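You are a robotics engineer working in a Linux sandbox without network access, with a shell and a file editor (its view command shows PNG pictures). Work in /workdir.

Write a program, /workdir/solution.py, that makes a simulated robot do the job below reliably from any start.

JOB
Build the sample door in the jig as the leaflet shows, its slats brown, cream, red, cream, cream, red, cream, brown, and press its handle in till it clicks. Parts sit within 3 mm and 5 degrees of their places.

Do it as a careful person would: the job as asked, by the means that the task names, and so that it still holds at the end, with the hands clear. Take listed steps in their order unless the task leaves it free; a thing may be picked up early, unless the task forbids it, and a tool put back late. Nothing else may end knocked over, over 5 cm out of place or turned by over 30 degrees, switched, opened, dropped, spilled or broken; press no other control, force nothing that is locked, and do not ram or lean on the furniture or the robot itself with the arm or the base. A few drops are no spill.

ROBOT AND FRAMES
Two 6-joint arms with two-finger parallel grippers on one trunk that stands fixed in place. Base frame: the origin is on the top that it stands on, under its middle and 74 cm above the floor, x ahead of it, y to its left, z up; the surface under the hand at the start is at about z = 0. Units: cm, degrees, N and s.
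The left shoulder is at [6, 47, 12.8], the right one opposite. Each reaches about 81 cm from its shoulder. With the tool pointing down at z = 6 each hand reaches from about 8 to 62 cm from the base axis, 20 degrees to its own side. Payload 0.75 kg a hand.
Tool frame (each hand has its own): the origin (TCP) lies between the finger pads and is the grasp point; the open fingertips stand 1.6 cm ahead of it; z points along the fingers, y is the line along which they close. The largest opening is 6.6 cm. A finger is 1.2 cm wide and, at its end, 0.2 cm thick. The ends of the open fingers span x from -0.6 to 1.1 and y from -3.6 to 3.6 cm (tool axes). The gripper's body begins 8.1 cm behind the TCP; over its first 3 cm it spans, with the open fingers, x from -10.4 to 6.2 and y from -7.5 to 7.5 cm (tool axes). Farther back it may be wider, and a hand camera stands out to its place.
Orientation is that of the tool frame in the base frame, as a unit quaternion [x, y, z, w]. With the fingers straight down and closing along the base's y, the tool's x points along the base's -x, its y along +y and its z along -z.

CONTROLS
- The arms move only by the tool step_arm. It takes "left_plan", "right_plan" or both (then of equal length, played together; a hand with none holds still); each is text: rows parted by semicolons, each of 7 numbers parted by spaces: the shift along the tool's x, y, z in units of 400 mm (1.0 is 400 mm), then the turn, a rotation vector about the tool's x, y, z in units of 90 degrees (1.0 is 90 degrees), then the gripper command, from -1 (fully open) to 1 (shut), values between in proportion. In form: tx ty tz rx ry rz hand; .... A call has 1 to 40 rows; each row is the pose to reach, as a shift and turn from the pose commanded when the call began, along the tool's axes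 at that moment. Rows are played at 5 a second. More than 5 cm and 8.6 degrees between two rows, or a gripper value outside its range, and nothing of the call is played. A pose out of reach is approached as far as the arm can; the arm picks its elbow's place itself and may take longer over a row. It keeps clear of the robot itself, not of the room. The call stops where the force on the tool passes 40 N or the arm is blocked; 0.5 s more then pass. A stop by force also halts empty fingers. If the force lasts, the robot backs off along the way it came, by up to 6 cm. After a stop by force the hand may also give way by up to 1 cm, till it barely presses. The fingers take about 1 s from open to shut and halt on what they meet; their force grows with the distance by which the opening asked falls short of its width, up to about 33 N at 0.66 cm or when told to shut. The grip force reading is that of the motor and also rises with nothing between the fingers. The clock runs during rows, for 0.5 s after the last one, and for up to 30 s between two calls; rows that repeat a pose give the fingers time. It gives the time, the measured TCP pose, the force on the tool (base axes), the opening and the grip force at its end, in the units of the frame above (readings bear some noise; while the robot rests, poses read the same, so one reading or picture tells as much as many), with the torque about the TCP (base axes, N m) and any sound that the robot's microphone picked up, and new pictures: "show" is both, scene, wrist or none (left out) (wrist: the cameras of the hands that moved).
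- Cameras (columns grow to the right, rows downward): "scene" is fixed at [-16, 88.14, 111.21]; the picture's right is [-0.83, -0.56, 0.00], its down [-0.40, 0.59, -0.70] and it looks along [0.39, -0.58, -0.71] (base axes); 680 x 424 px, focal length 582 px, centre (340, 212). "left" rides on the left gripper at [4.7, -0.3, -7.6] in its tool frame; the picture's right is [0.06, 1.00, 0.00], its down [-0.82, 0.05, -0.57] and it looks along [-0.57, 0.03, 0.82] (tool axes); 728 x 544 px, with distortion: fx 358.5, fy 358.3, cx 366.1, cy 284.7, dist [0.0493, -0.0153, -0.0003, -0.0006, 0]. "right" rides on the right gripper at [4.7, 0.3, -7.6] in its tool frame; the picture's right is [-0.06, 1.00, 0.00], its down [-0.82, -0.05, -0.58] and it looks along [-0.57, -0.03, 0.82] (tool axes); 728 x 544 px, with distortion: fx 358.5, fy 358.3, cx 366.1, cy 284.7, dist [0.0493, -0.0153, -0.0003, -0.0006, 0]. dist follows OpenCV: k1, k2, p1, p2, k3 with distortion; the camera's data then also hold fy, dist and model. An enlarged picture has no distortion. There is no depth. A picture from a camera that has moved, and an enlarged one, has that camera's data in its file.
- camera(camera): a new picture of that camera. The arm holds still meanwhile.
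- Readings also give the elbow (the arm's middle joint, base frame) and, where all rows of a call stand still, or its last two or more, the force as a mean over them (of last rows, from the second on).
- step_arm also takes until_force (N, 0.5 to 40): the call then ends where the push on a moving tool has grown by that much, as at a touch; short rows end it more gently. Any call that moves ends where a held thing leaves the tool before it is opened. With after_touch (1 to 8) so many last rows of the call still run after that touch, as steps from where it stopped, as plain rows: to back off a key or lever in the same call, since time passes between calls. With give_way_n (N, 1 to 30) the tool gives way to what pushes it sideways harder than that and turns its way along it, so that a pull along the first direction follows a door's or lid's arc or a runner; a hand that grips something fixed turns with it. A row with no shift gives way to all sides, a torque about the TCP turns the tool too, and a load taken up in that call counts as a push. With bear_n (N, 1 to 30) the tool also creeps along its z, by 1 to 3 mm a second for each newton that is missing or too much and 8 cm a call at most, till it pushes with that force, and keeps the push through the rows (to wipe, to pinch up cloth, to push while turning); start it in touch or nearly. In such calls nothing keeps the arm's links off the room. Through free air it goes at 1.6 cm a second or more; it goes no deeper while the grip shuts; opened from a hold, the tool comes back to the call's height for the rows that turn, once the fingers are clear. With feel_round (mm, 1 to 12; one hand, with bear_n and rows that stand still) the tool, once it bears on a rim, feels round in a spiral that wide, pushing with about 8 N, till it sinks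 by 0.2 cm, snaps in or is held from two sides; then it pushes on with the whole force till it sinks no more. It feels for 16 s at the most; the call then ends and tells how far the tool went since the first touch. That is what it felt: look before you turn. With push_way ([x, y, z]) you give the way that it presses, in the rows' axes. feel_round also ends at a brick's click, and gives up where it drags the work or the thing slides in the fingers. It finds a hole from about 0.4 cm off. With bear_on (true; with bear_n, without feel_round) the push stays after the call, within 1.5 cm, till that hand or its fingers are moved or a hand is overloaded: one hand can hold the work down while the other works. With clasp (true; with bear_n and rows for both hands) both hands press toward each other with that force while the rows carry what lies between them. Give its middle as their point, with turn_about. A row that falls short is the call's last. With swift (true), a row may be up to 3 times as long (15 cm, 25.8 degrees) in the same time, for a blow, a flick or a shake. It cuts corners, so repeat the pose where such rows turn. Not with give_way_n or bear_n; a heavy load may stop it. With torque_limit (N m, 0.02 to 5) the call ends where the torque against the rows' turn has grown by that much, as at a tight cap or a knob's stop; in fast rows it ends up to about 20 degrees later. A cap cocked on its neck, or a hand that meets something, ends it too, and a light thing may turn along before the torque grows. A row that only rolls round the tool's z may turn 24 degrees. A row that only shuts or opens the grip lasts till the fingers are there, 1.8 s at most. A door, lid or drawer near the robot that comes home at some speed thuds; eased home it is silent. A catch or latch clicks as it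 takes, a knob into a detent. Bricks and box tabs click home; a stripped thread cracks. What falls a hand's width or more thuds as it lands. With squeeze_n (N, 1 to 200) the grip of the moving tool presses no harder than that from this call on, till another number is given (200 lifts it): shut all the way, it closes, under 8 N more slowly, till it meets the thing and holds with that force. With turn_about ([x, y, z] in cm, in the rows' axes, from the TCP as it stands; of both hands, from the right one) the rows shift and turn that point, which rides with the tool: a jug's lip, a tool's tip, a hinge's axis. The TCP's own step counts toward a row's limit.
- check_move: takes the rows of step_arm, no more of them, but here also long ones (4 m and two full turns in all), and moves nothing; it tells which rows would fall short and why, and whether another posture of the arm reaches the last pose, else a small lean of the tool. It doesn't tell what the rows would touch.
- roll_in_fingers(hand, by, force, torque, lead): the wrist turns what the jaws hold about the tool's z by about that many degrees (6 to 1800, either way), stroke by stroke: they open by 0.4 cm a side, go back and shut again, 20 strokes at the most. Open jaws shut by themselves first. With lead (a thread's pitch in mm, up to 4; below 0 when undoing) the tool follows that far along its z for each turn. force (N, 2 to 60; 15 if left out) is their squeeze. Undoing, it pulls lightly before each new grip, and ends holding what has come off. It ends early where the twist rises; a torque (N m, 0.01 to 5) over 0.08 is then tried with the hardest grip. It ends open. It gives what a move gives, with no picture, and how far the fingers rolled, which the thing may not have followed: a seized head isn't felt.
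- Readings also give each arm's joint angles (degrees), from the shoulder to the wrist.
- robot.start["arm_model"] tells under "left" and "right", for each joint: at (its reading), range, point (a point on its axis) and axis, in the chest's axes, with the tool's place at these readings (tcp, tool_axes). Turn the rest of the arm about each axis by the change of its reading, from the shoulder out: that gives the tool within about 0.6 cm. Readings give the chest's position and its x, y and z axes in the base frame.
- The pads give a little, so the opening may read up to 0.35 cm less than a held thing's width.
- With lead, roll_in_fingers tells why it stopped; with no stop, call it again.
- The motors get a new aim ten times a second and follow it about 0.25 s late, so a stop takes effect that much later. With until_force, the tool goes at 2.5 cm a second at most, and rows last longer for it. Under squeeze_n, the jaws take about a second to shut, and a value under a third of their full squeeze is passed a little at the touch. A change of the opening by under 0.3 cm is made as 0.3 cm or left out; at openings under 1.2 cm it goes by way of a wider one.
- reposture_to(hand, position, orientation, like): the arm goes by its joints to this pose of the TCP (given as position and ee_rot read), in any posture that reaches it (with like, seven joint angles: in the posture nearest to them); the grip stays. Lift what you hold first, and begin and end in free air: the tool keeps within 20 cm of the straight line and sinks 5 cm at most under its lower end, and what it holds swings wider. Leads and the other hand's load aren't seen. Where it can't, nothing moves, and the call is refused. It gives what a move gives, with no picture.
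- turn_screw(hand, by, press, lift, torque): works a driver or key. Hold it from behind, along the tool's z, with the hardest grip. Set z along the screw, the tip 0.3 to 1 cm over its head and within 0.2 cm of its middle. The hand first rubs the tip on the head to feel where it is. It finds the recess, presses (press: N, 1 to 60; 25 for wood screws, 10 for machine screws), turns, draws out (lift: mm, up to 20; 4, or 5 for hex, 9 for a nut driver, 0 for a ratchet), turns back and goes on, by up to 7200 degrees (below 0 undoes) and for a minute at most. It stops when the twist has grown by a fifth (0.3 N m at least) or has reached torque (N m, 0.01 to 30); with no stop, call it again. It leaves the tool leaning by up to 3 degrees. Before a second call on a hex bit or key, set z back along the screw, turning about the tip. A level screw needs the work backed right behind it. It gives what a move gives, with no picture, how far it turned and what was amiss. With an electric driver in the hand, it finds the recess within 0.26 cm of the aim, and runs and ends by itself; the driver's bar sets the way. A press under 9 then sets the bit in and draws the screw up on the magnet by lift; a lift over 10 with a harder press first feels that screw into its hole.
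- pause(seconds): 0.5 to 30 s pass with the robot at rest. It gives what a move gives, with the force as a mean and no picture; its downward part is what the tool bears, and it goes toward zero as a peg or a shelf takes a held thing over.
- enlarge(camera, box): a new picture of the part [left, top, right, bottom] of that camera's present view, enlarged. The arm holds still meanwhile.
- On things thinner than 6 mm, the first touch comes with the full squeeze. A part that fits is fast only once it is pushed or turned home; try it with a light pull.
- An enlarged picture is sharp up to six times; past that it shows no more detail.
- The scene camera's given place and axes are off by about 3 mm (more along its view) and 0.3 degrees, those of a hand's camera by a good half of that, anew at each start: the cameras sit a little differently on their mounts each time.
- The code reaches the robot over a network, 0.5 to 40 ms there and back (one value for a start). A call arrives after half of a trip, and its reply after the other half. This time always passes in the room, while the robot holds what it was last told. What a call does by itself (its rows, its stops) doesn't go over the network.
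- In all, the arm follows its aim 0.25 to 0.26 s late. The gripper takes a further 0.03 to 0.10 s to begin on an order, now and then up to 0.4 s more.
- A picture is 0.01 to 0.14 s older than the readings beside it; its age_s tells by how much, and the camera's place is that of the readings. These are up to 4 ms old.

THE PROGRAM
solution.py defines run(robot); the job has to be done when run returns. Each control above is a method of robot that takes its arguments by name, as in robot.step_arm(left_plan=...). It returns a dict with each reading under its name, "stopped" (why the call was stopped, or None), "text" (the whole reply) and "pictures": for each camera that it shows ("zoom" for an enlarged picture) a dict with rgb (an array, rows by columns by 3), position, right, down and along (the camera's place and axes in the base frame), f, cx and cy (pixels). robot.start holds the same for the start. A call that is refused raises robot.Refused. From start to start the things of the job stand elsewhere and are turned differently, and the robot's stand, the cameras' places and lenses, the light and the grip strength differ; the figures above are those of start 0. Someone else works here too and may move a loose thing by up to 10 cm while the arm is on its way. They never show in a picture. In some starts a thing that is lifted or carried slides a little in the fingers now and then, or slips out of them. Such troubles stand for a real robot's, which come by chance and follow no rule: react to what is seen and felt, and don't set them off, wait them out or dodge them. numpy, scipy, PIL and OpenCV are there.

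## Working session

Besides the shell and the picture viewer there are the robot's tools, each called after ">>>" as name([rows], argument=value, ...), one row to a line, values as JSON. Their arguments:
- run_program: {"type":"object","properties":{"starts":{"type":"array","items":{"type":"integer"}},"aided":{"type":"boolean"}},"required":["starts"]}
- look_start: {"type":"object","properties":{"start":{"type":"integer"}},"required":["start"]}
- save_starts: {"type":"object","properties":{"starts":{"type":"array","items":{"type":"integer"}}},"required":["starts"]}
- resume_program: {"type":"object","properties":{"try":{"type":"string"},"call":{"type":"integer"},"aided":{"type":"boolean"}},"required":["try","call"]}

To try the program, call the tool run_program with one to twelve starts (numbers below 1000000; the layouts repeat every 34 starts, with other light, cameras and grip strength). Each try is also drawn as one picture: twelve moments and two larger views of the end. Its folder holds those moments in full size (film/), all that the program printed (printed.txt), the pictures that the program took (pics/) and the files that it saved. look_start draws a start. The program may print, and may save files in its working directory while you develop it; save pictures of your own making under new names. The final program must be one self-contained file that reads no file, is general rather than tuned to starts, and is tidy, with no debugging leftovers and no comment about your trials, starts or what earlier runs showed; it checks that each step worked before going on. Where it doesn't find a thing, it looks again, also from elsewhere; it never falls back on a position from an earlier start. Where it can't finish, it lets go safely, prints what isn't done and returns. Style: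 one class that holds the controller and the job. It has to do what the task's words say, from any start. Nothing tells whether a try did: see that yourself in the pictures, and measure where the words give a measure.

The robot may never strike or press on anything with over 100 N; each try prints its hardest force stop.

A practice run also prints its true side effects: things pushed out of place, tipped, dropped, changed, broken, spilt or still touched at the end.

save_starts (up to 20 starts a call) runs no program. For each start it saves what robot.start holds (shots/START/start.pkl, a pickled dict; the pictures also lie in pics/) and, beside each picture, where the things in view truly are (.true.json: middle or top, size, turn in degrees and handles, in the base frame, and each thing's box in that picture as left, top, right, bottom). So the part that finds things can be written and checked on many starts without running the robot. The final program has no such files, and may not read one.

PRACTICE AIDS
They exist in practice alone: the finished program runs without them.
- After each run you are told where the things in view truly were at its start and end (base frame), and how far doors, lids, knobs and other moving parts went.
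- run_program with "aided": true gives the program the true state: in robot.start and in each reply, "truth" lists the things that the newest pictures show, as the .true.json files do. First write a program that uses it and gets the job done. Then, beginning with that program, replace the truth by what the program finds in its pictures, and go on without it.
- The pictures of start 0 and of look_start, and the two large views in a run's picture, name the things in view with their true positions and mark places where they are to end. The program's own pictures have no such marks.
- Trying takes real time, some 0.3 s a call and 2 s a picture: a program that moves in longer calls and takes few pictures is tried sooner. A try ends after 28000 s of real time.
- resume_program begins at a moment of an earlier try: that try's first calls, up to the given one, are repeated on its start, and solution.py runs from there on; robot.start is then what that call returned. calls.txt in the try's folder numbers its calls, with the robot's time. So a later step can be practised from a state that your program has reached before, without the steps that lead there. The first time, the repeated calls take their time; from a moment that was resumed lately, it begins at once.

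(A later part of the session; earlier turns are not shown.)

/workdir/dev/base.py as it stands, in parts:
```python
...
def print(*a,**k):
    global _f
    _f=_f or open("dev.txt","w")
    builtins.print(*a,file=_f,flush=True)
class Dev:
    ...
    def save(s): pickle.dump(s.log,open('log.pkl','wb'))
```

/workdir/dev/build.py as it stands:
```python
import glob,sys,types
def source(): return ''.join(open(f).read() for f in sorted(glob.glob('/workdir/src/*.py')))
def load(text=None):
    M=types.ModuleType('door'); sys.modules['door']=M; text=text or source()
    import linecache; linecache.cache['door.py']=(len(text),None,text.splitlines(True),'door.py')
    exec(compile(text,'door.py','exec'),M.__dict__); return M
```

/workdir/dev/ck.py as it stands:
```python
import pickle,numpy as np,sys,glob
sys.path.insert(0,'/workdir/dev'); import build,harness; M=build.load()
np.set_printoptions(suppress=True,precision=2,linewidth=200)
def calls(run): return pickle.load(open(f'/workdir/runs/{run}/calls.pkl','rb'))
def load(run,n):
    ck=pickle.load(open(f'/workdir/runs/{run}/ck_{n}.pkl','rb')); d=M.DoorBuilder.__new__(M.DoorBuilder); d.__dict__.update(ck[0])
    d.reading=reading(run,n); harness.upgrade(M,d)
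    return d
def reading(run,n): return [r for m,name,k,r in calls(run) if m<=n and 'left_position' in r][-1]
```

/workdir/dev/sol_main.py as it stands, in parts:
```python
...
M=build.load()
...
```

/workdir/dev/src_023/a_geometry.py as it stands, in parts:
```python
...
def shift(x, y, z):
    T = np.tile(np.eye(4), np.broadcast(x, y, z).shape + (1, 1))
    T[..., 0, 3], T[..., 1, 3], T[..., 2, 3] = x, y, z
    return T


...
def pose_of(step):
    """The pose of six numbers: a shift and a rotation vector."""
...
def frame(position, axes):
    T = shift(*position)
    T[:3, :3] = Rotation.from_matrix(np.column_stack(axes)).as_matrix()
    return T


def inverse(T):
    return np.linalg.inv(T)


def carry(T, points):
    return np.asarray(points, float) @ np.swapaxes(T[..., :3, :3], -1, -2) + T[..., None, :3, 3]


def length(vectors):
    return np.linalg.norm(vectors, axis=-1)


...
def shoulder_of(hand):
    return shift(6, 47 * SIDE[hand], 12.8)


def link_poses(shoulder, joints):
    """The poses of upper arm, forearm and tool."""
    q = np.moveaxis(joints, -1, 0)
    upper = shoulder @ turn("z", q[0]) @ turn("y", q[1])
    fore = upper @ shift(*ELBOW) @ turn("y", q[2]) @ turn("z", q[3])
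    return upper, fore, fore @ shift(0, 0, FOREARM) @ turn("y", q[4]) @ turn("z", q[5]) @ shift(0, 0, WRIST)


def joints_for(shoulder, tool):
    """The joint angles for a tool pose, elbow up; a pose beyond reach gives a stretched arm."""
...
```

```bash
cd /workdir; cat > dev/t1.py <<'E'
from ck import *
import sys
run,a,b,h=sys.argv[1],int(sys.argv[2]),int(sys.argv[3]),sys.argv[4]
for n,name,k,r in calls(run):
    if a<=n<=b:
        if h+'_position' in r:
            print(n,name,[x[0] for x in k if 'plan' in x],len(k.get(h+'_plan','').split(';')),r[h+'_position'],r[h+'_force'],r[h+'_torque'],r[h+'_grip_width'],np.round(r[h+'_joint angles'],1),r['stopped'])
        else: print(n,name)
E
cp dev/t1.py dev/rd.py; cd dev; python rd.py 023_start41 201 213 left; grep -A12 "STEP.* call 201 " ../runs/023_start41/dev.txt | cut -c1-200; grep -B8 "doesn't get" ../runs/023_start43/dev.txt ../runs/023_start50/dev.txt | cut -c1-200
```

```text
201 camera
202 step_arm ['r'] 1 [42.92, 6.17, 34.95] [2.0, -0.1, -0.2] [0.03, 0.0, -0.01] 6.6 [ 30.8  15.    0.   71.2  64.2  64.3 125.3] None
203 step_arm ['r'] 1 [42.92, 6.17, 34.96] [0.3, 0.0, 0.3] [0.01, -0.03, 0.01] 6.6 [ 30.8  15.    0.   71.2  64.2  64.3 125.3] None
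204 enlarge
205 step_arm ['r'] 1 [42.91, 6.18, 34.97] [0.9, -1.1, 0.3] [0.02, -0.01, 0.01] 6.6 [ 30.8  15.    0.   71.2  64.2  64.3 125.3] None
206 step_arm ['r'] 1 [42.91, 6.18, 34.98] [0.5, -0.4, 0.7] [0.02, -0.02, -0.01] 6.6 [ 30.8  15.    0.   71.2  64.2  64.3 125.3] None
207 step_arm ['r'] 1 [42.91, 6.18, 34.99] [0.5, -0.6, 0.1] [-0.02, -0.05, 0.0] 6.6 [ 30.8  15.    0.   71.2  64.2  64.3 125.3] None
208 enlarge
209 step_arm ['r'] 1 [42.91, 6.18, 35.0] [0.4, -0.6, -0.4] [0.05, -0.03, -0.02] 6.6 [ 30.8  15.    0.   71.2  64.2  64.3 125.3] None
210 step_arm ['r'] 1 [42.91, 6.18, 35.0] [0.6, 0.5, 0.4] [0.02, 0.0, -0.01] 6.6 [ 30.8  15.    0.   71.2  64.2  64.3 125.3] None
211 step_arm ['r'] 1 [42.91, 6.16, 35.0] [-0.5, -1.3, 0.3] [0.02, -0.01, -0.01] 6.6 [ 30.8  15.    0.   71.2  64.2  64.3 125.3] None
212 step_arm ['r'] 1 [42.91, 6.16, 35.01] [0.6, 0.0, -0.2] [0.02, 0.01, 0.04] 6.6 [ 30.8  15.    0.   71.2  64.2  64.3 125.3] None
213 step_arm ['r'] 1 [42.9, 6.16, 35.02] [0.7, -0.8, -0.5] [0.03, -0.01, 0.01] 6.6 [ 30.8  15.    0.   71.2  64.2  64.3 125.3] None
STEP 4 None call 201 t 311.8
pick ['slat'] call 201 t 311.8 real 436
  fit 60 call 204 21:1.00 | [-0.02 -0.18  0.28  0.02 -0.26 -0.17] [-0.21  0.19  0.   -0.01 -0.01 -0.28] 0.0s
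  settle r True n=2 0.10 0.31
  fit 61 call 208 18:1.00 | [-0.    0.08 -0.1   0.02  0.09  0.06] [ 0.01  0.01 -0.   -0.01 -0.01  0.01] 0.0s
  settle r True n=1 0.09 0.51
  grip r 0.0 -> 1.19 F 32.8 n=2
STEP 4 right call 213 t 329.9
  fit 62 call 214 16:1.00 | [ 0.19 -0.04  0.1  -0.53 -1.8   0.14] [0. 0. 0. 0. 0. 0.] 0.0s
hand_over ['right'] call 214 t 329.9 real 460
  fit 63 call 216 16:1.00 | [ 0.    0.    0.04 -0.29 -0.42  0.07] [0. 0. 0. 0. 0. 0.] 0.0s
  fit 64 call 219 32:0.91 | [-0.12  0.    0.05 -0.42  1.77 -0.02] [0.04 0.05 0.02 0.01 0.   0.02] [ 0.01 -0.05 -0.04  0.03 -0.03  0.03] 0.0s
  fit 65 call 222 27:1.00 | [-0.02  0.   -0.   -0.45  0.56  0.03] [-0.04  0.02  0.02  0.04 -0.02  0.01] [ 0.01  0.   -0.04  0.01 -0.04  0.01] 0.0s
../runs/023_start43/dev.txt-  fit 81 call 244 26:1.00 13:0.92 0:0.00 33:1.00 7:1.00 9:1.00 | [ 0.01  0.03 -0.11  3.25 -0.04  0.  ] [-0.03  0.17 -0.36  0.09  0.04  0.17] [0. 0. 0. 0. 0. 0.] 0.1s
../runs/023_start43/dev.txt-  heights [-0.1  -0.12]
../runs/023_start43/dev.txt-STEP 5 None call 244 t 373.6
../runs/023_start43/dev.txt-pick ['slat'] call 244 t 373.6 real 536
../runs/023_start43/dev.txt-  fit 82 call 246 20:1.00 | [ 0.01  0.01 -0.03  0.    0.    0.  ] [ 0.    0.02 -0.    0.   -0.    0.39] 0.0s
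../runs/023_start43/dev.txt-  settle l True n=1 0.11 0.23
../runs/023_start43/dev.txt-  fit 83 call 249 16:1.00 | [ 0.    0.01 -0.02  0.03  0.02  0.  ] [ 0.   -0.   -0.    0.01  0.01 -0.07] 0.0s
../runs/023_start43/dev.txt-  settle l False n=4 0.39 0.62
../runs/023_start43/dev.txt:PRINT Part 6: the left hand doesn't get to the slat.
--
../runs/023_start50/dev.txt-  grip r 0.0 -> 1.82 F 32.8 n=2
../runs/023_start50/dev.txt-STEP 12 right call 599 t 852.2
../runs/023_start50/dev.txt-  fit 161 call 600 60:0.95 | [-0.1   0.01 -0.06 -0.13  0.41 -0.13] [0. 0. 0. 0. 0. 0.] 0.0s
../runs/023_start50/dev.txt-hand_over ['right'] call 600 t 852.2 real 1315
../runs/023_start50/dev.txt-  fit 162 call 603 60:0.88 | [-0.01 -0.   -0.01 -0.27 -0.15  0.13] [0. 0. 0. 0. 0. 0.] 0.0s
../runs/023_start50/dev.txt-  fit 163 call 607 77:0.90 | [ 0.03 -0.   -0.02 -0.03 -0.06 -0.01] [-0.04 -0.05 -0.07  0.21 -0.04 -0.01] [ 0.02  0.07  0.06 -0.04  0.07 -0.02] 0.1s
../runs/023_start50/dev.txt-  fit 164 call 610 78:0.91 | [-0.02  0.    0.01 -0.    0.03  0.01] [-0.03 -0.03 -0.04  0.2   0.04 -0.04] [ 0.03  0.04 -0.   -0.04  0.1  -0.04] 0.1s
../runs/023_start50/dev.txt-  settle l False n=5 0.65 0.72
../runs/023_start50/dev.txt:PRINT Part 13: the left hand doesn't get to the slotted rail.
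```

```bash
cd /workdir/dev; python rd.py 023_start41 214 232 left; grep -A8 "fit 65 call 222" ../runs/023_start41/dev.txt | cut -c1-200;  python rd.py 023_start43 244 258 left; python rd.py 023_start50 601 620 left;  python rd.py 023_start50 608 620 right
```

```text
214 camera
215 step_arm ['r'] 1 [42.9, 6.17, 35.05] [0.4, -0.3, -0.1] [-0.01, -0.01, -0.05] 6.6 [ 30.8  14.9   0.   71.2  64.2  64.3 125.3] None
216 camera
217 step_arm ['l'] 24 [34.29, -8.3, 34.1] [-0.3, -0.7, 0.9] [-0.02, 0.01, -0.04] 6.6 [ 78.8  30.6   0.   53.7 -72.2  63.3 125.6] None
218 camera
219 camera
220 step_arm ['l'] 5 [38.22, -9.22, 33.59] [-1.8, 4.0, -0.9] [0.03, 0.01, 0.07] 3.88 [ 74.8  37.1   0.   42.7 -67.8  62.2 120.8] None
221 camera
222 camera
223 step_arm ['l'] 4 [40.87, -10.22, 32.88] [-1.2, 5.1, -1.4] [0.01, -0.06, -0.03] 3.88 [ 72.4  44.1   0.   31.1 -64.5  62.2 115.2] None
224 step_arm ['l'] 1 [40.98, -10.38, 32.39] [1.0, -3.1, 0.9] [0.01, 0.05, 0.04] 3.88 [ 72.4  44.2   0.   32.2 -65.4  61.6 116.2] None
225 step_arm ['l'] 1 [40.93, -10.33, 32.85] [-0.7, 1.2, -1.0] [-0.01, -0.04, -0.06] 3.88 [ 72.4  44.2   0.   31.4 -65.   61.8 115. ] None
226 step_arm ['l'] 1 [41.01, -10.19, 32.71] [-1.6, 5.3, -1.4] [-0.02, -0.02, -0.08] 3.88 [ 72.4  44.8   0.   30.  -64.6  62.9 115. ] None
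227 step_arm ['l'] 1 [41.01, -10.45, 31.9] [2.7, -5.2, 0.8] [-0.01, 0.07, 0.07] 3.88 [ 72.4  44.9   0.   31.3 -64.8  62.3 115.2] None
228 step_arm ['l'] 1 [41.0, -10.43, 32.07] [1.9, -7.5, 1.1] [0.09, 0.08, 0.06] 3.88 [ 72.4  44.7   0.   31.5 -64.9  62.1 115.6] None
229 step_arm ['r'] 1 [41.0, -10.43, 32.09] [2.1, -6.3, 1.4] [-0.03, 0.08, 0.06] 3.88 [ 72.4  44.7   0.   31.5 -64.9  62.1 115.6] None
230 step_arm ['r'] 1 [41.0, -10.42, 32.11] [2.5, -6.6, 1.1] [-0.01, 0.04, 0.01] 3.88 [ 72.4  44.7   0.   31.5 -64.9  62.1 115.6] None
231 step_arm ['l'] 8 [35.45, -8.95, 33.23] [1.5, -5.3, 0.6] [-0.02, 0.02, -0.07] 3.88 [ 77.8  34.4   0.   48.  -70.   64.6 124.3] None
232 camera
  fit 65 call 222 27:1.00 | [-0.02  0.   -0.   -0.45  0.56  0.03] [-0.04  0.02  0.02  0.04 -0.02  0.01] [ 0.01  0.   -0.04  0.01 -0.04  0.01] 0.0s
  settle l False n=5 0.53 0.33
PRINT Part 5: the left hand doesn't get to the slat.
  grip r 0.0 -> 1.19 F 32.8 n=2
STEP 4 right call 231 t 349.7
  fit 66 call 232 15:0.93 | [ 0.14  0.   -0.06 -0.13 -1.69 -0.06] [0. 0. 0. 0. 0. 0.] 0.0s
hand_over ['right'] call 232 t 349.7 real 497
step_aside ['left'] call 232 t 349.7 real 497
  fit 67 call 235 17:1.00 | [-0.17  0.01  0.25  0.04 -2.19  0.25] [0. 0. 0. 0. 0. 0.] 0.0s
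244 camera
245 step_arm ['l'] 32 [39.64, 15.03, 10.94] [-3.5, 2.2, 0.2] [-0.03, -0.08, 0.04] 6.6 [  43.5   23.7    0.    79.8    0.2   77.3 -135.6] None
246 enlarge
247 step_arm ['l'] 6 [39.6, 14.97, 4.36] [0.5, -0.4, 1.7] [0.06, 0.07, 0.01] 3.6 [  43.5   28.     0.    86.     0.4   67.  -135.4] None
248 step_arm ['l'] 1 [39.49, 15.06, 4.11] [0.2, -0.6, 0.9] [0.05, 0.07, -0.01] 3.6 [  43.5   28.     0.    86.5    0.4   66.6 -135.4] None
249 enlarge
250 step_arm ['l'] 4 [39.7, 15.09, 1.68] [1.2, 0.4, 3.4] [0.01, 0.05, 0.02] 3.6 [  43.5   30.3    0.    87.7   -0.1   63.1 -135.1] None
251 step_arm ['l'] 1 [39.69, 15.1, 1.66] [3.6, -3.1, 3.6] [-0.06, 0.06, 0.03] 3.6 [  43.5   30.     0.    88.2   -0.2   62.4 -135.1] None
252 step_arm ['l'] 1 [39.67, 15.11, 1.67] [6.1, -3.7, 2.7] [-0.03, 0.04, 0.03] 3.61 [  43.5   29.9    0.    88.3   -0.3   62.4 -134.8] None
253 step_arm ['l'] 1 [39.21, 14.89, 1.67] [-1.8, 0.7, 2.5] [-0.01, -0.1, -0.02] 3.6 [  43.8   29.9    0.    88.3    0.5   62.8 -135.9] None
254 step_arm ['l'] 1 [39.19, 14.89, 1.67] [-3.9, 0.5, 4.8] [-0.08, 0.02, -0.02] 3.59 [  43.9   29.9    0.    88.3    0.2   62.8 -135.5] None
255 step_arm ['l'] 8 [39.02, 15.09, 7.22] [0.1, 0.2, -2.8] [-0.03, -0.07, -0.04] 3.6 [  44.    25.4    0.    84.4    0.1   71.7 -135.5] None
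256 step_arm ['l'] 22 [24.57, 22.71, 15.48] [2.7, -1.7, -0.7] [0.03, -0.07, -0.01] 6.6 [ 30.6  -3.1   0.  115.9  35.3  81.8 -16.4] None
257 camera
258 step_arm ['l'] 11 [30.39, 8.73, 10.9] [-1.7, 2.1, -0.6] [0.03, 0.08, -0.03] 6.6 [57.4 21.7  0.  83.   0.3 76.1 63.4] None
601 step_arm ['r'] 1 [41.15, 13.59, 38.84] [0.1, 0.5, -0.9] [0.01, -0.03, -0.02] 6.58 [ 23.    2.9   0.   81.5  66.7  68.2 101.2] None
602 step_arm ['r'] 1 [41.14, 13.59, 38.85] [0.4, 0.0, -0.4] [0.0, 0.01, -0.02] 6.58 [ 23.    2.9   0.   81.5  66.7  68.2 101.2] None
603 camera
604 step_arm ['l'] 23 [32.51, -4.26, 27.12] [-2.6, 4.4, -1.6] [-0.07, 0.01, 0.01] 6.58 [54.7 26.5  0.  52.  24.5 73.5 -5.7] None
605 step_arm ['l'] 15 [21.74, -13.43, 18.66] [-1.8, 4.1, -1.4] [0.0, 0.04, 0.02] 6.58 [ 76.4  41.7   0.   37.9  -3.2  75.1 -80.8] None
606 camera
607 camera
608 step_arm ['l'] 5 [23.38, -14.78, 14.79] [-1.1, 6.4, 0.1] [0.06, 0.02, 0.02] 5.28 [ 75.4  46.2   0.   37.   -3.7  71.3 -81. ] None
609 camera
610 camera
611 step_arm ['l'] 4 [24.0, -15.85, 12.05] [-1.7, 6.2, -1.0] [0.06, 0.02, -0.02] 5.28 [ 75.   50.4   0.   34.3  -3.6  69.8 -81.2] None
612 step_arm ['l'] 1 [24.17, -16.05, 11.89] [-1.6, 3.7, -0.6] [0.08, -0.03, 0.03] 5.28 [ 74.9  50.9   0.   33.9  -3.6  69.4 -81.2] None
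613 step_arm ['l'] 1 [24.14, -15.99, 11.44] [1.4, -3.0, 1.0] [0.06, 0.0, 0.0] 5.28 [ 74.9  51.    0.   34.4  -3.6  69.1 -80.6] None
614 step_arm ['l'] 1 [24.09, -15.93, 12.01] [0.7, -1.7, 0.3] [0.05, 0.01, -0.02] 5.28 [ 74.9  50.9   0.   33.6  -3.5  70.  -80.6] None
615 step_arm ['l'] 1 [24.2, -15.99, 10.95] [-1.0, 5.7, -2.6] [-0.04, 0.01, -0.01] 5.28 [ 74.9  51.9   0.   33.5  -3.7  69.9 -80.9] None
616 step_arm ['l'] 1 [24.22, -16.0, 11.04] [1.9, -7.8, 0.7] [0.09, -0.01, -0.02] 5.28 [ 74.9  51.8   0.   33.6  -3.7  69.7 -81.3] None
617 step_arm ['r'] 1 [24.19, -15.98, 11.18] [2.8, -8.4, 1.3] [0.04, 0.05, 0.0] 5.28 [ 74.9  51.4   0.   34.   -3.8  69.4 -81.3] None
618 step_arm ['r'] 1 [24.19, -15.97, 11.2] [2.4, -7.5, 0.4] [0.04, 0.05, -0.03] 5.28 [ 75.   51.4   0.   34.   -3.8  69.4 -81.3] None
619 step_arm ['l'] 7 [22.5, -13.95, 16.01] [1.5, -6.7, 0.5] [-0.06, 0.0, 0.01] 5.28 [ 76.1  43.9   0.   38.7  -4.2  72.8 -80.9] None
620 camera
608 step_arm ['l'] 1 [28.14, -15.72, 11.08] [-0.5, -0.5, 0.4] [-0.04, 0.0, 0.06] 1.82 [ 28.9  23.8   0.  103.6  56.6  90.8 143.6] None
609 camera
610 camera
611 step_arm ['l'] 1 [28.14, -15.72, 11.07] [-0.9, -0.2, 0.5] [-0.04, 0.02, 0.04] 1.82 [ 28.9  23.8   0.  103.6  56.7  90.7 143.6] None
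612 step_arm ['l'] 1 [28.14, -15.72, 11.06] [-0.4, 0.8, -0.3] [0.01, -0.02, 0.02] 1.82 [ 28.9  23.8   0.  103.7  56.7  90.7 143.6] None
613 step_arm ['l'] 1 [28.14, -15.72, 11.05] [-0.9, 0.4, 0.7] [-0.05, -0.01, 0.06] 1.82 [ 28.9  23.8   0.  103.7  56.7  90.7 143.6] None
614 step_arm ['l'] 1 [28.14, -15.72, 11.05] [-0.1, 0.0, -0.5] [-0.01, 0.0, 0.04] 1.82 [ 28.9  23.8   0.  103.7  56.7  90.7 143.6] None
615 step_arm ['l'] 1 [28.14, -15.72, 11.04] [-0.3, 0.0, 0.5] [0.01, -0.04, 0.02] 1.82 [ 28.9  23.8   0.  103.7  56.7  90.7 143.7] None
616 step_arm ['l'] 1 [28.14, -15.73, 11.04] [-0.6, 0.4, 0.3] [0.01, -0.02, 0.03] 1.82 [ 28.9  23.8   0.  103.7  56.7  90.7 143.7] None
617 step_arm ['r'] 1 [28.14, -15.73, 11.03] [0.2, 0.0, -0.9] [-0.01, -0.02, 0.03] 1.82 [ 28.9  23.8   0.  103.7  56.7  90.7 143.7] None
618 step_arm ['r'] 1 [28.14, -15.73, 11.03] [-0.4, 0.1, -0.2] [0.0, -0.02, 0.06] 1.82 [ 28.9  23.8   0.  103.7  56.7  90.7 143.7] None
619 step_arm ['l'] 1 [28.13, -15.73, 11.02] [-0.7, -0.5, 0.7] [0.02, -0.05, 0.04] 1.82 [ 28.9  23.9   0.  103.7  56.7  90.7 143.7] None
620 camera
```

```bash
cd /workdir; cat runs/023_*/dev.txt | grep "  settle" | awk '{n[$4]++; if($3=="False")f++; if($5>0.2)b++; t++} END{for(k in n)print k,n[k]; print "false",f,"over0.2",b,"total",t}' | sort; cat > dev/t6.py <<'E'
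from ck import *
import os
# per-joint response to single-row nudges: change of reading vs change of aim
D=[]
for run in sorted(os.listdir('/workdir/runs')):
    if not run.startswith('023'): continue
    C=calls(run); last={}
    for n,name,k,r in C:
        if name!='step_arm': 
            if name=='reposture_to': last.pop(k['hand'],None)
            continue
        h='left' if 'left_plan' in k else 'right'
        rows=[list(map(float,x.split())) for x in k[h+'_plan'].split(';')]
        T=M.frame(r[h+'_position'],M.Rotation.from_quat(r[h+'_ee_rot']).as_matrix().T); S=M.shoulder_of(h)
        q=M.joints_for(S,T)
        if h in last and len(rows)==1 and np.abs(rows[0][:6]).max()>1e-4:
            T0,q0,f0=last[h]; da=M.joints_for(S,T0@M.pose_of(np.array(rows[0][:6])*([40]*3+[90]*3)))-q0
            if M.length(np.array(r[h+'_force']))<12: D.append((int(run[-2:]),h=='left',*da,*(q-q0),*q))
        last[h]=(T,q,r[h+'_force'])
D=np.array(D); print(len(D)); np.save('/tmp/D.npy',D)
for j in range(6):
    a,b=D[:,2+j],D[:,8+j]; print('joint',j)
    for lo,hi in((0.1,0.2),(0.2,0.3),(0.3,0.45),(0.45,0.6),(0.6,0.8),(0.8,1.0),(1.0,1.2),(1.2,1.5),(1.5,2),(2,3)):
        m=(abs(a)>=lo)&(abs(a)<hi)
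        if m.sum()>5: print('  ',lo,hi,m.sum(),np.percentile(b[m]*np.sign(a[m]),[10,25,50,75,90]))
E
cd dev; python t6.py
```

```text
false 9 over0.2 25 total 658
n=0 262
n=1 203
n=2 56
n=3 44
n=4 53
n=5 40
878
joint 0
   0.1 0.2 116 [-0.    0.05  0.14  0.2   0.26]
   0.2 0.3 137 [-0.02  0.    0.04  0.13  0.25]
   0.3 0.45 183 [-0.02  0.03  0.09  0.2   0.3 ]
   0.45 0.6 32 [0.16 0.25 0.35 0.47 0.55]
   0.6 0.8 7 [0.36 0.4  0.53 0.7  0.8 ]
joint 1
   0.1 0.2 155 [0.   0.05 0.12 0.25 0.34]
   0.2 0.3 121 [0.01 0.07 0.26 0.37 0.52]
   0.3 0.45 78 [0.02 0.18 0.35 0.52 0.64]
   0.45 0.6 19 [0.25 0.4  0.47 0.68 0.75]
   0.6 0.8 19 [0.59 0.71 0.79 0.92 0.98]
   1.0 1.2 159 [-0.06 -0.02  0.01  0.07  0.16]
   1.2 1.5 94 [-0.03  0.    0.06  0.22  0.44]
   1.5 2 16 [-0.06  0.    0.18  0.32  0.54]
   2 3 19 [0.35 0.57 0.8  1.03 1.42]
joint 2
   0.1 0.2 88 [-0.01  0.07  0.18  0.31  0.43]
   0.2 0.3 83 [0.02 0.16 0.3  0.42 0.55]
   0.3 0.45 76 [0.13 0.23 0.4  0.57 0.69]
   0.45 0.6 23 [0.22 0.28 0.61 0.75 0.91]
   0.6 0.8 58 [-0.08 -0.01  0.13  0.58  0.91]
   0.8 1.0 211 [-0.06  0.02  0.15  0.33  0.43]
   1.0 1.2 115 [0.01 0.1  0.31 0.48 0.76]
   1.2 1.5 59 [0.19 0.41 0.62 0.84 1.1 ]
   1.5 2 19 [0.24 0.74 1.16 1.25 1.66]
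joint 3
   0.1 0.2 22 [-0.05  0.05  0.24  0.35  0.47]
   0.2 0.3 30 [0.1  0.24 0.32 0.45 0.54]
   0.3 0.45 34 [0.12 0.27 0.42 0.58 0.73]
   0.45 0.6 76 [-0.01  0.14  0.35  0.51  0.73]
   0.6 0.8 69 [0.25 0.41 0.65 0.89 1.14]
   0.8 1.0 31 [0.24 0.43 0.72 0.9  1.21]
   1.0 1.2 13 [0.42 0.7  0.86 1.02 1.12]
   1.2 1.5 6 [0.94 1.07 1.38 1.73 2.46]
   2 3 6 [2.08 2.11 2.14 2.54 2.68]
joint 4
   0.1 0.2 26 [0.02 0.12 0.22 0.33 0.35]
   0.2 0.3 62 [0.06 0.19 0.27 0.49 0.64]
   0.3 0.45 93 [0.17 0.33 0.47 0.63 0.76]
   0.45 0.6 136 [0.04 0.11 0.29 0.51 0.74]
   0.6 0.8 103 [0.14 0.23 0.41 0.6  0.83]
   0.8 1.0 35 [0.07 0.38 0.66 0.86 0.96]
   1.0 1.2 15 [0.63 0.68 0.88 1.03 1.29]
   1.2 1.5 8 [0.85 1.05 1.24 1.45 1.6 ]
joint 5
   0.1 0.2 25 [-0.03  0.07  0.21  0.39  0.6 ]
   0.2 0.3 63 [0.08 0.25 0.35 0.53 0.64]
   0.3 0.45 78 [0.1  0.23 0.41 0.64 0.78]
   0.45 0.6 140 [0.08 0.22 0.41 0.59 0.78]
   0.6 0.8 90 [0.11 0.28 0.54 0.73 0.92]
   0.8 1.0 45 [0.33 0.47 0.64 0.93 1.32]
   1.0 1.2 24 [0.42 0.61 0.88 1.16 1.38]
   1.2 1.5 16 [0.7  0.96 1.4  1.48 1.86]
   1.5 2 9 [1.54 1.62 1.74 1.88 2.56]
```

```bash
cd /workdir; cat > dev/t5.py <<'E'
from ck import *
from scipy.optimize import differential_evolution
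Q,Y,SH=pickle.load(open('/tmp/qy.pkl','rb'))
rows=pickle.load(open('/tmp/rows.pkl','rb'))
S=M.shift(0,0,12.8)
def prep(Q):
    up,fo,to=M.link_poses(S,Q); return to,M.inverse(up)@to
K=np.array([(0.6,3.4,1.4,.3),(0.6,-3.4,1.4,.3),(0,4.4,-3,1.2),(0,-4.4,-3,1.2),(0,6.1,-8.5,2.0),(0,-6.1,-8.5,2.0),(5,0,-8.5,1.7),(-9.4,0,-11.7,2.7),(0,0,-16,4.5),(0,0,-21,4.5)])
def gg(to,tu,p):
    x0,y1,h1,m1,r2,h2,m2,ux,uy,m3,ra,rb,rc,rd,re=p
    R=K[:,3]+np.array([0,0,ra,ra,rb,rb,rc,rd,re,re])
    c=M.carry(to,K[:,:3]); cu=M.carry(tu,K[:,:3])
    def bx(c,lo,hi): return (M.length(np.maximum(np.maximum(lo-c,c-hi),0))-R).min(1)
    a=bx(c,np.array([-x0,-y1,-5]),np.array([0,y1,h1]))-m1
    rr=np.hypot(c[...,0],c[...,1]); b=(np.hypot(np.maximum(rr-r2,0),np.maximum(c[...,2]-h2,0))-R).min(1)-m2
    u=bx(cu,np.array([-ux,-uy,0]),np.array([ux,uy,30]))-m3
    return np.array([a,b,u])
A=prep(Q)
def loss(p):
    d=gg(*A,p).min(0); return (np.logaddexp(0,np.where(Y,d,-d)*2.5)*np.where(Y,2,1)).sum()
r=differential_evolution(loss,[(4,18),(2,10),(0,12),(2,4),(0,10),(0,18),(2,6),(0,4),(0,6),(2,5)]+[(-1,1.5)]*5,maxiter=150,popsize=10,seed=0,polish=True)
print(r.x,r.fun); G=gg(*A,r.x); d=G.min(0)
print('wrong free',np.sort(d[Y==0])[:25]); print('wrong blocked',np.sort(d[Y==1])[::-1][:25])
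Q2=np.array([M.joints_for(M.shoulder_of(h),T) for run,n,h,T,body,w,o in rows]); B=np.array([x[4] for x in rows]); d2=gg(*prep(Q2),r.x).min(0)
print('stops',d2[B]); print('passes',np.sort(d2[~B])[:30])
E
cd dev; time python t5.py
```

```text
[13.76  5.16  5.9   4.    6.19  4.11  6.    0.03  3.02  4.06  1.18  0.11 -0.09 -0.14 -1.  ] 80.67511249287162
wrong free [-1.39 -0.78 -0.76 -0.71 -0.69 -0.52 -0.5  -0.5  -0.5  -0.38 -0.3  -0.28 -0.25 -0.16 -0.11 -0.08 -0.02  0.01  0.03  0.11  0.12  0.14  0.15  0.15  0.16]
wrong blocked [ 0.6   0.13  0.01 -0.   -0.01 -0.07 -0.07 -0.1  -0.16 -0.23 -0.24 -0.24 -0.25 -0.32 -0.37 -0.38 -0.38 -0.46 -0.48 -0.51 -0.51 -0.52 -0.53 -0.55 -0.55]
stops [ 0.36  0.28  0.26  0.29  0.25  0.3   0.25  0.25  0.29  0.33  0.32  0.3   0.41  0.25  0.33  0.19 -0.59 -0.66 -0.61 -0.67 -0.72 -0.67 -0.7  -0.71 -0.73 -0.72 -0.82 -0.86 -0.73 -0.79 -0.77  0.01  0.59
  0.57 -0.16]
passes [-2.42 -2.42 -2.4  -2.38 -2.3  -2.17 -1.48 -1.45 -1.32 -1.22 -0.69 -0.68 -0.41 -0.41 -0.01  0.18  0.38  0.66  0.67  0.68  0.76  0.78  1.11  1.47  1.49  1.5   1.56  1.58  1.59  1.6 ]
real	0m30.437s
user	0m32.178s
sys	0m0.102s
```

```bash
cd /workdir; cat dev/t_plan.py; cat dev/edit.py; cat dev/fake.py | head -60
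```

```text
from harness import *
import fake,glob
M=fake.M; globals().update({k:v for k,v in M.__dict__.items() if k[0]!='_'})
verbose='-v' in sys.argv
for run in [a for a in sys.argv[1:] if a!='-v']:
    st=int(run.split('start')[-1]); d=DoorBuilder(fake.Fake(st%34)); arms=d.arms
    restore(d,(glob.glob(f'../runs/{run}/ck_survey.pkl') or sorted(glob.glob(f'../runs/{run}/ck_*.pkl'),key=lambda f:int(f.split('ck_')[1][:-4])))[0]); d.arms=arms
    d.loose=true_parts(M,st); out=[]; t=time.time()
    for p in d.loose: p.stuff={'walnut':'brown','maple':'cream','cherry':'red'}.get(p.wood,p.wood)
    pairs=d.room(d.loose)[1:]+[(d.jig.pose,DOOR_HULL)]; out+=[f'[MOVE {p.kind} {p.pose[:2,3].round()} {bool(d.any_picking(p))}]' for p in d.loose if p.kind!='stile' and not d.any_picking(p,pairs,TWISTS[:1])]
    for step,(kind,stuff) in enumerate(STEPS):
        place=d.place_for(step); C=[p for p in d.loose if (p.kind,p.stuff)==(kind,stuff)]; p=None
        for part in C:
            p=d.plan_pick(part,place,TWISTS[0]) or d.plan_pick(part,place,TWISTS[1])
            if p: break
            out.append(f'[NO {kind} {part.pose[:2,3].round()} {np.degrees(np.arctan2(*part.pose[1::-1,0])):.0f}]')
        if p:
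            g=p.grasp; s=d.good_seatings(p.hand,part,place,[g]); txt='d'
            if not s:
                r=d.plan_handover(p.hand,part,g,place); txt='h' if r else '[NO HANDOVER]'
                s=d.good_seatings(OTHER[p.hand],part,place,[r[0]]) if r else None
            out.append(p.hand[0]+txt+(f'{s[0].grasp.side}' if s and kind=='handle' else '')+(f'({s[0].route[-1,2,3]-place[2,3]:.0f})' if s and s[0].route[-1,2,3]-place[2,3]>1.5 else ''))
            if verbose and s: s=s[0]; print(f'{kind:6.6} {p.hand[0]} s{g.spot:+.0f} l{g.lean:+.0f} c{p.cost:.1f} | {s.hand[0]} k{s.grasp.side} s{s.grasp.spot:+.0f} l{s.grasp.lean:+.0f} c{s.cost:.1f}')
        d.loose=[o for o in d.loose if o is not part]; part.pose=part.place=place; d.built.append(part)
    print(st,d.jig.pose[:2,3].round(),' '.join(out),'%.0fs'%(time.time()-t),flush=True)
"""edit.py: reads stdin with blocks '@@ file' followed by defs; replaces same-named defs (top level or methods) or appends."""
import sys,re,ast,textwrap
def spans(text):
    out={}; L=text.splitlines(True)
    starts=[(i,m) for i,l in enumerate(L) if (m:=re.match(r'^(    )?def (\w+)',l))]
    top=None
    for i,m in starts:
        ind=len(m.group(1) or '')
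        if ind==4:
            k=i
            while k>=0 and not re.match(r'^(def|class) ',L[k]): k-=1
            if k>=0 and L[k].startswith('def'): continue
        j=i+1
        while j<len(L) and (not L[j].strip() or len(L[j])-len(L[j].lstrip())>ind): j+=1
        while not L[j-1].strip(): j-=1
        out[(ind,m.group(2))]=(i,j)
    return out,L
import glob
for block in re.split(r'^@@ *',sys.stdin.read(),flags=re.M)[1:]:
    head,body=block.split('\n',1); head=head.split(); S,B=spans(body); after=head[0] if head else None
    if after=='delete':
        for name in head[1:]:
            for f in sorted(glob.glob('/workdir/src/*.py')):
                s,L=spans(open(f).read())
                for k in[(0,name),(4,name)]:
                    if k in s:
                        a,b=s[k]
                        while a>0 and not L[a-1].strip(): a-=1
                        open(f,'w').write(''.join(L[:a]+L[b:])); print('deleted',name)
        continue
    for key,(i,j) in sorted(S.items(),key=lambda t:t[1]):
        new=B[i:j]; done=False
        for f in sorted(glob.glob('/workdir/src/*.py')):
            s,L=spans(open(f).read())
            if key in s: a,b=s[key]; open(f,'w').write(''.join(L[:a]+new+L[b:])); done=True; break
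        if not done:
            for f in sorted(glob.glob('/workdir/src/*.py')):
                s,L=spans(open(f).read())
                if (key[0],after) in s: a,b=s[(key[0],after)]; open(f,'w').write(''.join(L[:b]+['\n']*(1 if key[0] else 2)+new+L[b:])); done=True; break
        if not done: print('NOT PLACED',key)
        after=key[1]
# smoke test without the simulator
import pickle,sys,os,numpy as np
sys.path.insert(0,'/workdir'); sys.path.insert(0,'/workdir/dev')
import build; M=build.load()
from scipy.spatial.transform import Rotation
class Fake:
    class Refused(Exception): pass
    def __init__(s,n):
        s.start=pickle.load(open(f'/workdir/shots/{n}/start.pkl','rb')); s.r=dict(s.start); s.T={}; s.M={}
        for h in M.HANDS:
            s.T[h]=M.frame(s.r[h+'_position'],Rotation.from_quat(s.r[h+'_ee_rot']).as_matrix().T); s.M[h]=M.inverse(s.T[h])@M.view_of(s.start['pictures'][h]).pose
    def step_arm(s,**k):
        s.r=dict(s.r)
        for h in M.HANDS:
            if h+'_plan' in k:
                rows=np.array([[float(x) for x in r.split()] for r in k[h+'_plan'].split(';')]); T=s.T[h]=s.T[h]@M.pose_of(rows[-1,:6]*([40]*3+[90]*3))
                s.r[h+'_position']=T[:3,3]; s.r[h+'_ee_rot']=Rotation.from_matrix(T[:3,:3]).as_quat(); s.r['time_s']+=.5+.2*len(rows); s.r[h+'_grip_width']=3.3*(1-rows[-1,6])
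        return s.r
    def camera(s,camera):
        T=s.T[camera]@s.M[camera]; p=dict(s.start['pictures'][camera],position=T[:3,3],right=T[:3,0],down=T[:3,1],along=T[:3,2]); return dict(pictures={camera:p,'zoom':p})
    def reposture_to(s,**k): return dict(s.r,stopped=None)
    def enlarge(s,camera,box): return s.camera(camera)
if __name__=='__main__':
    os.makedirs('/tmp/start3',exist_ok=True); os.chdir('/tmp/start3')
    import solution; solution.run(Fake(3))
```

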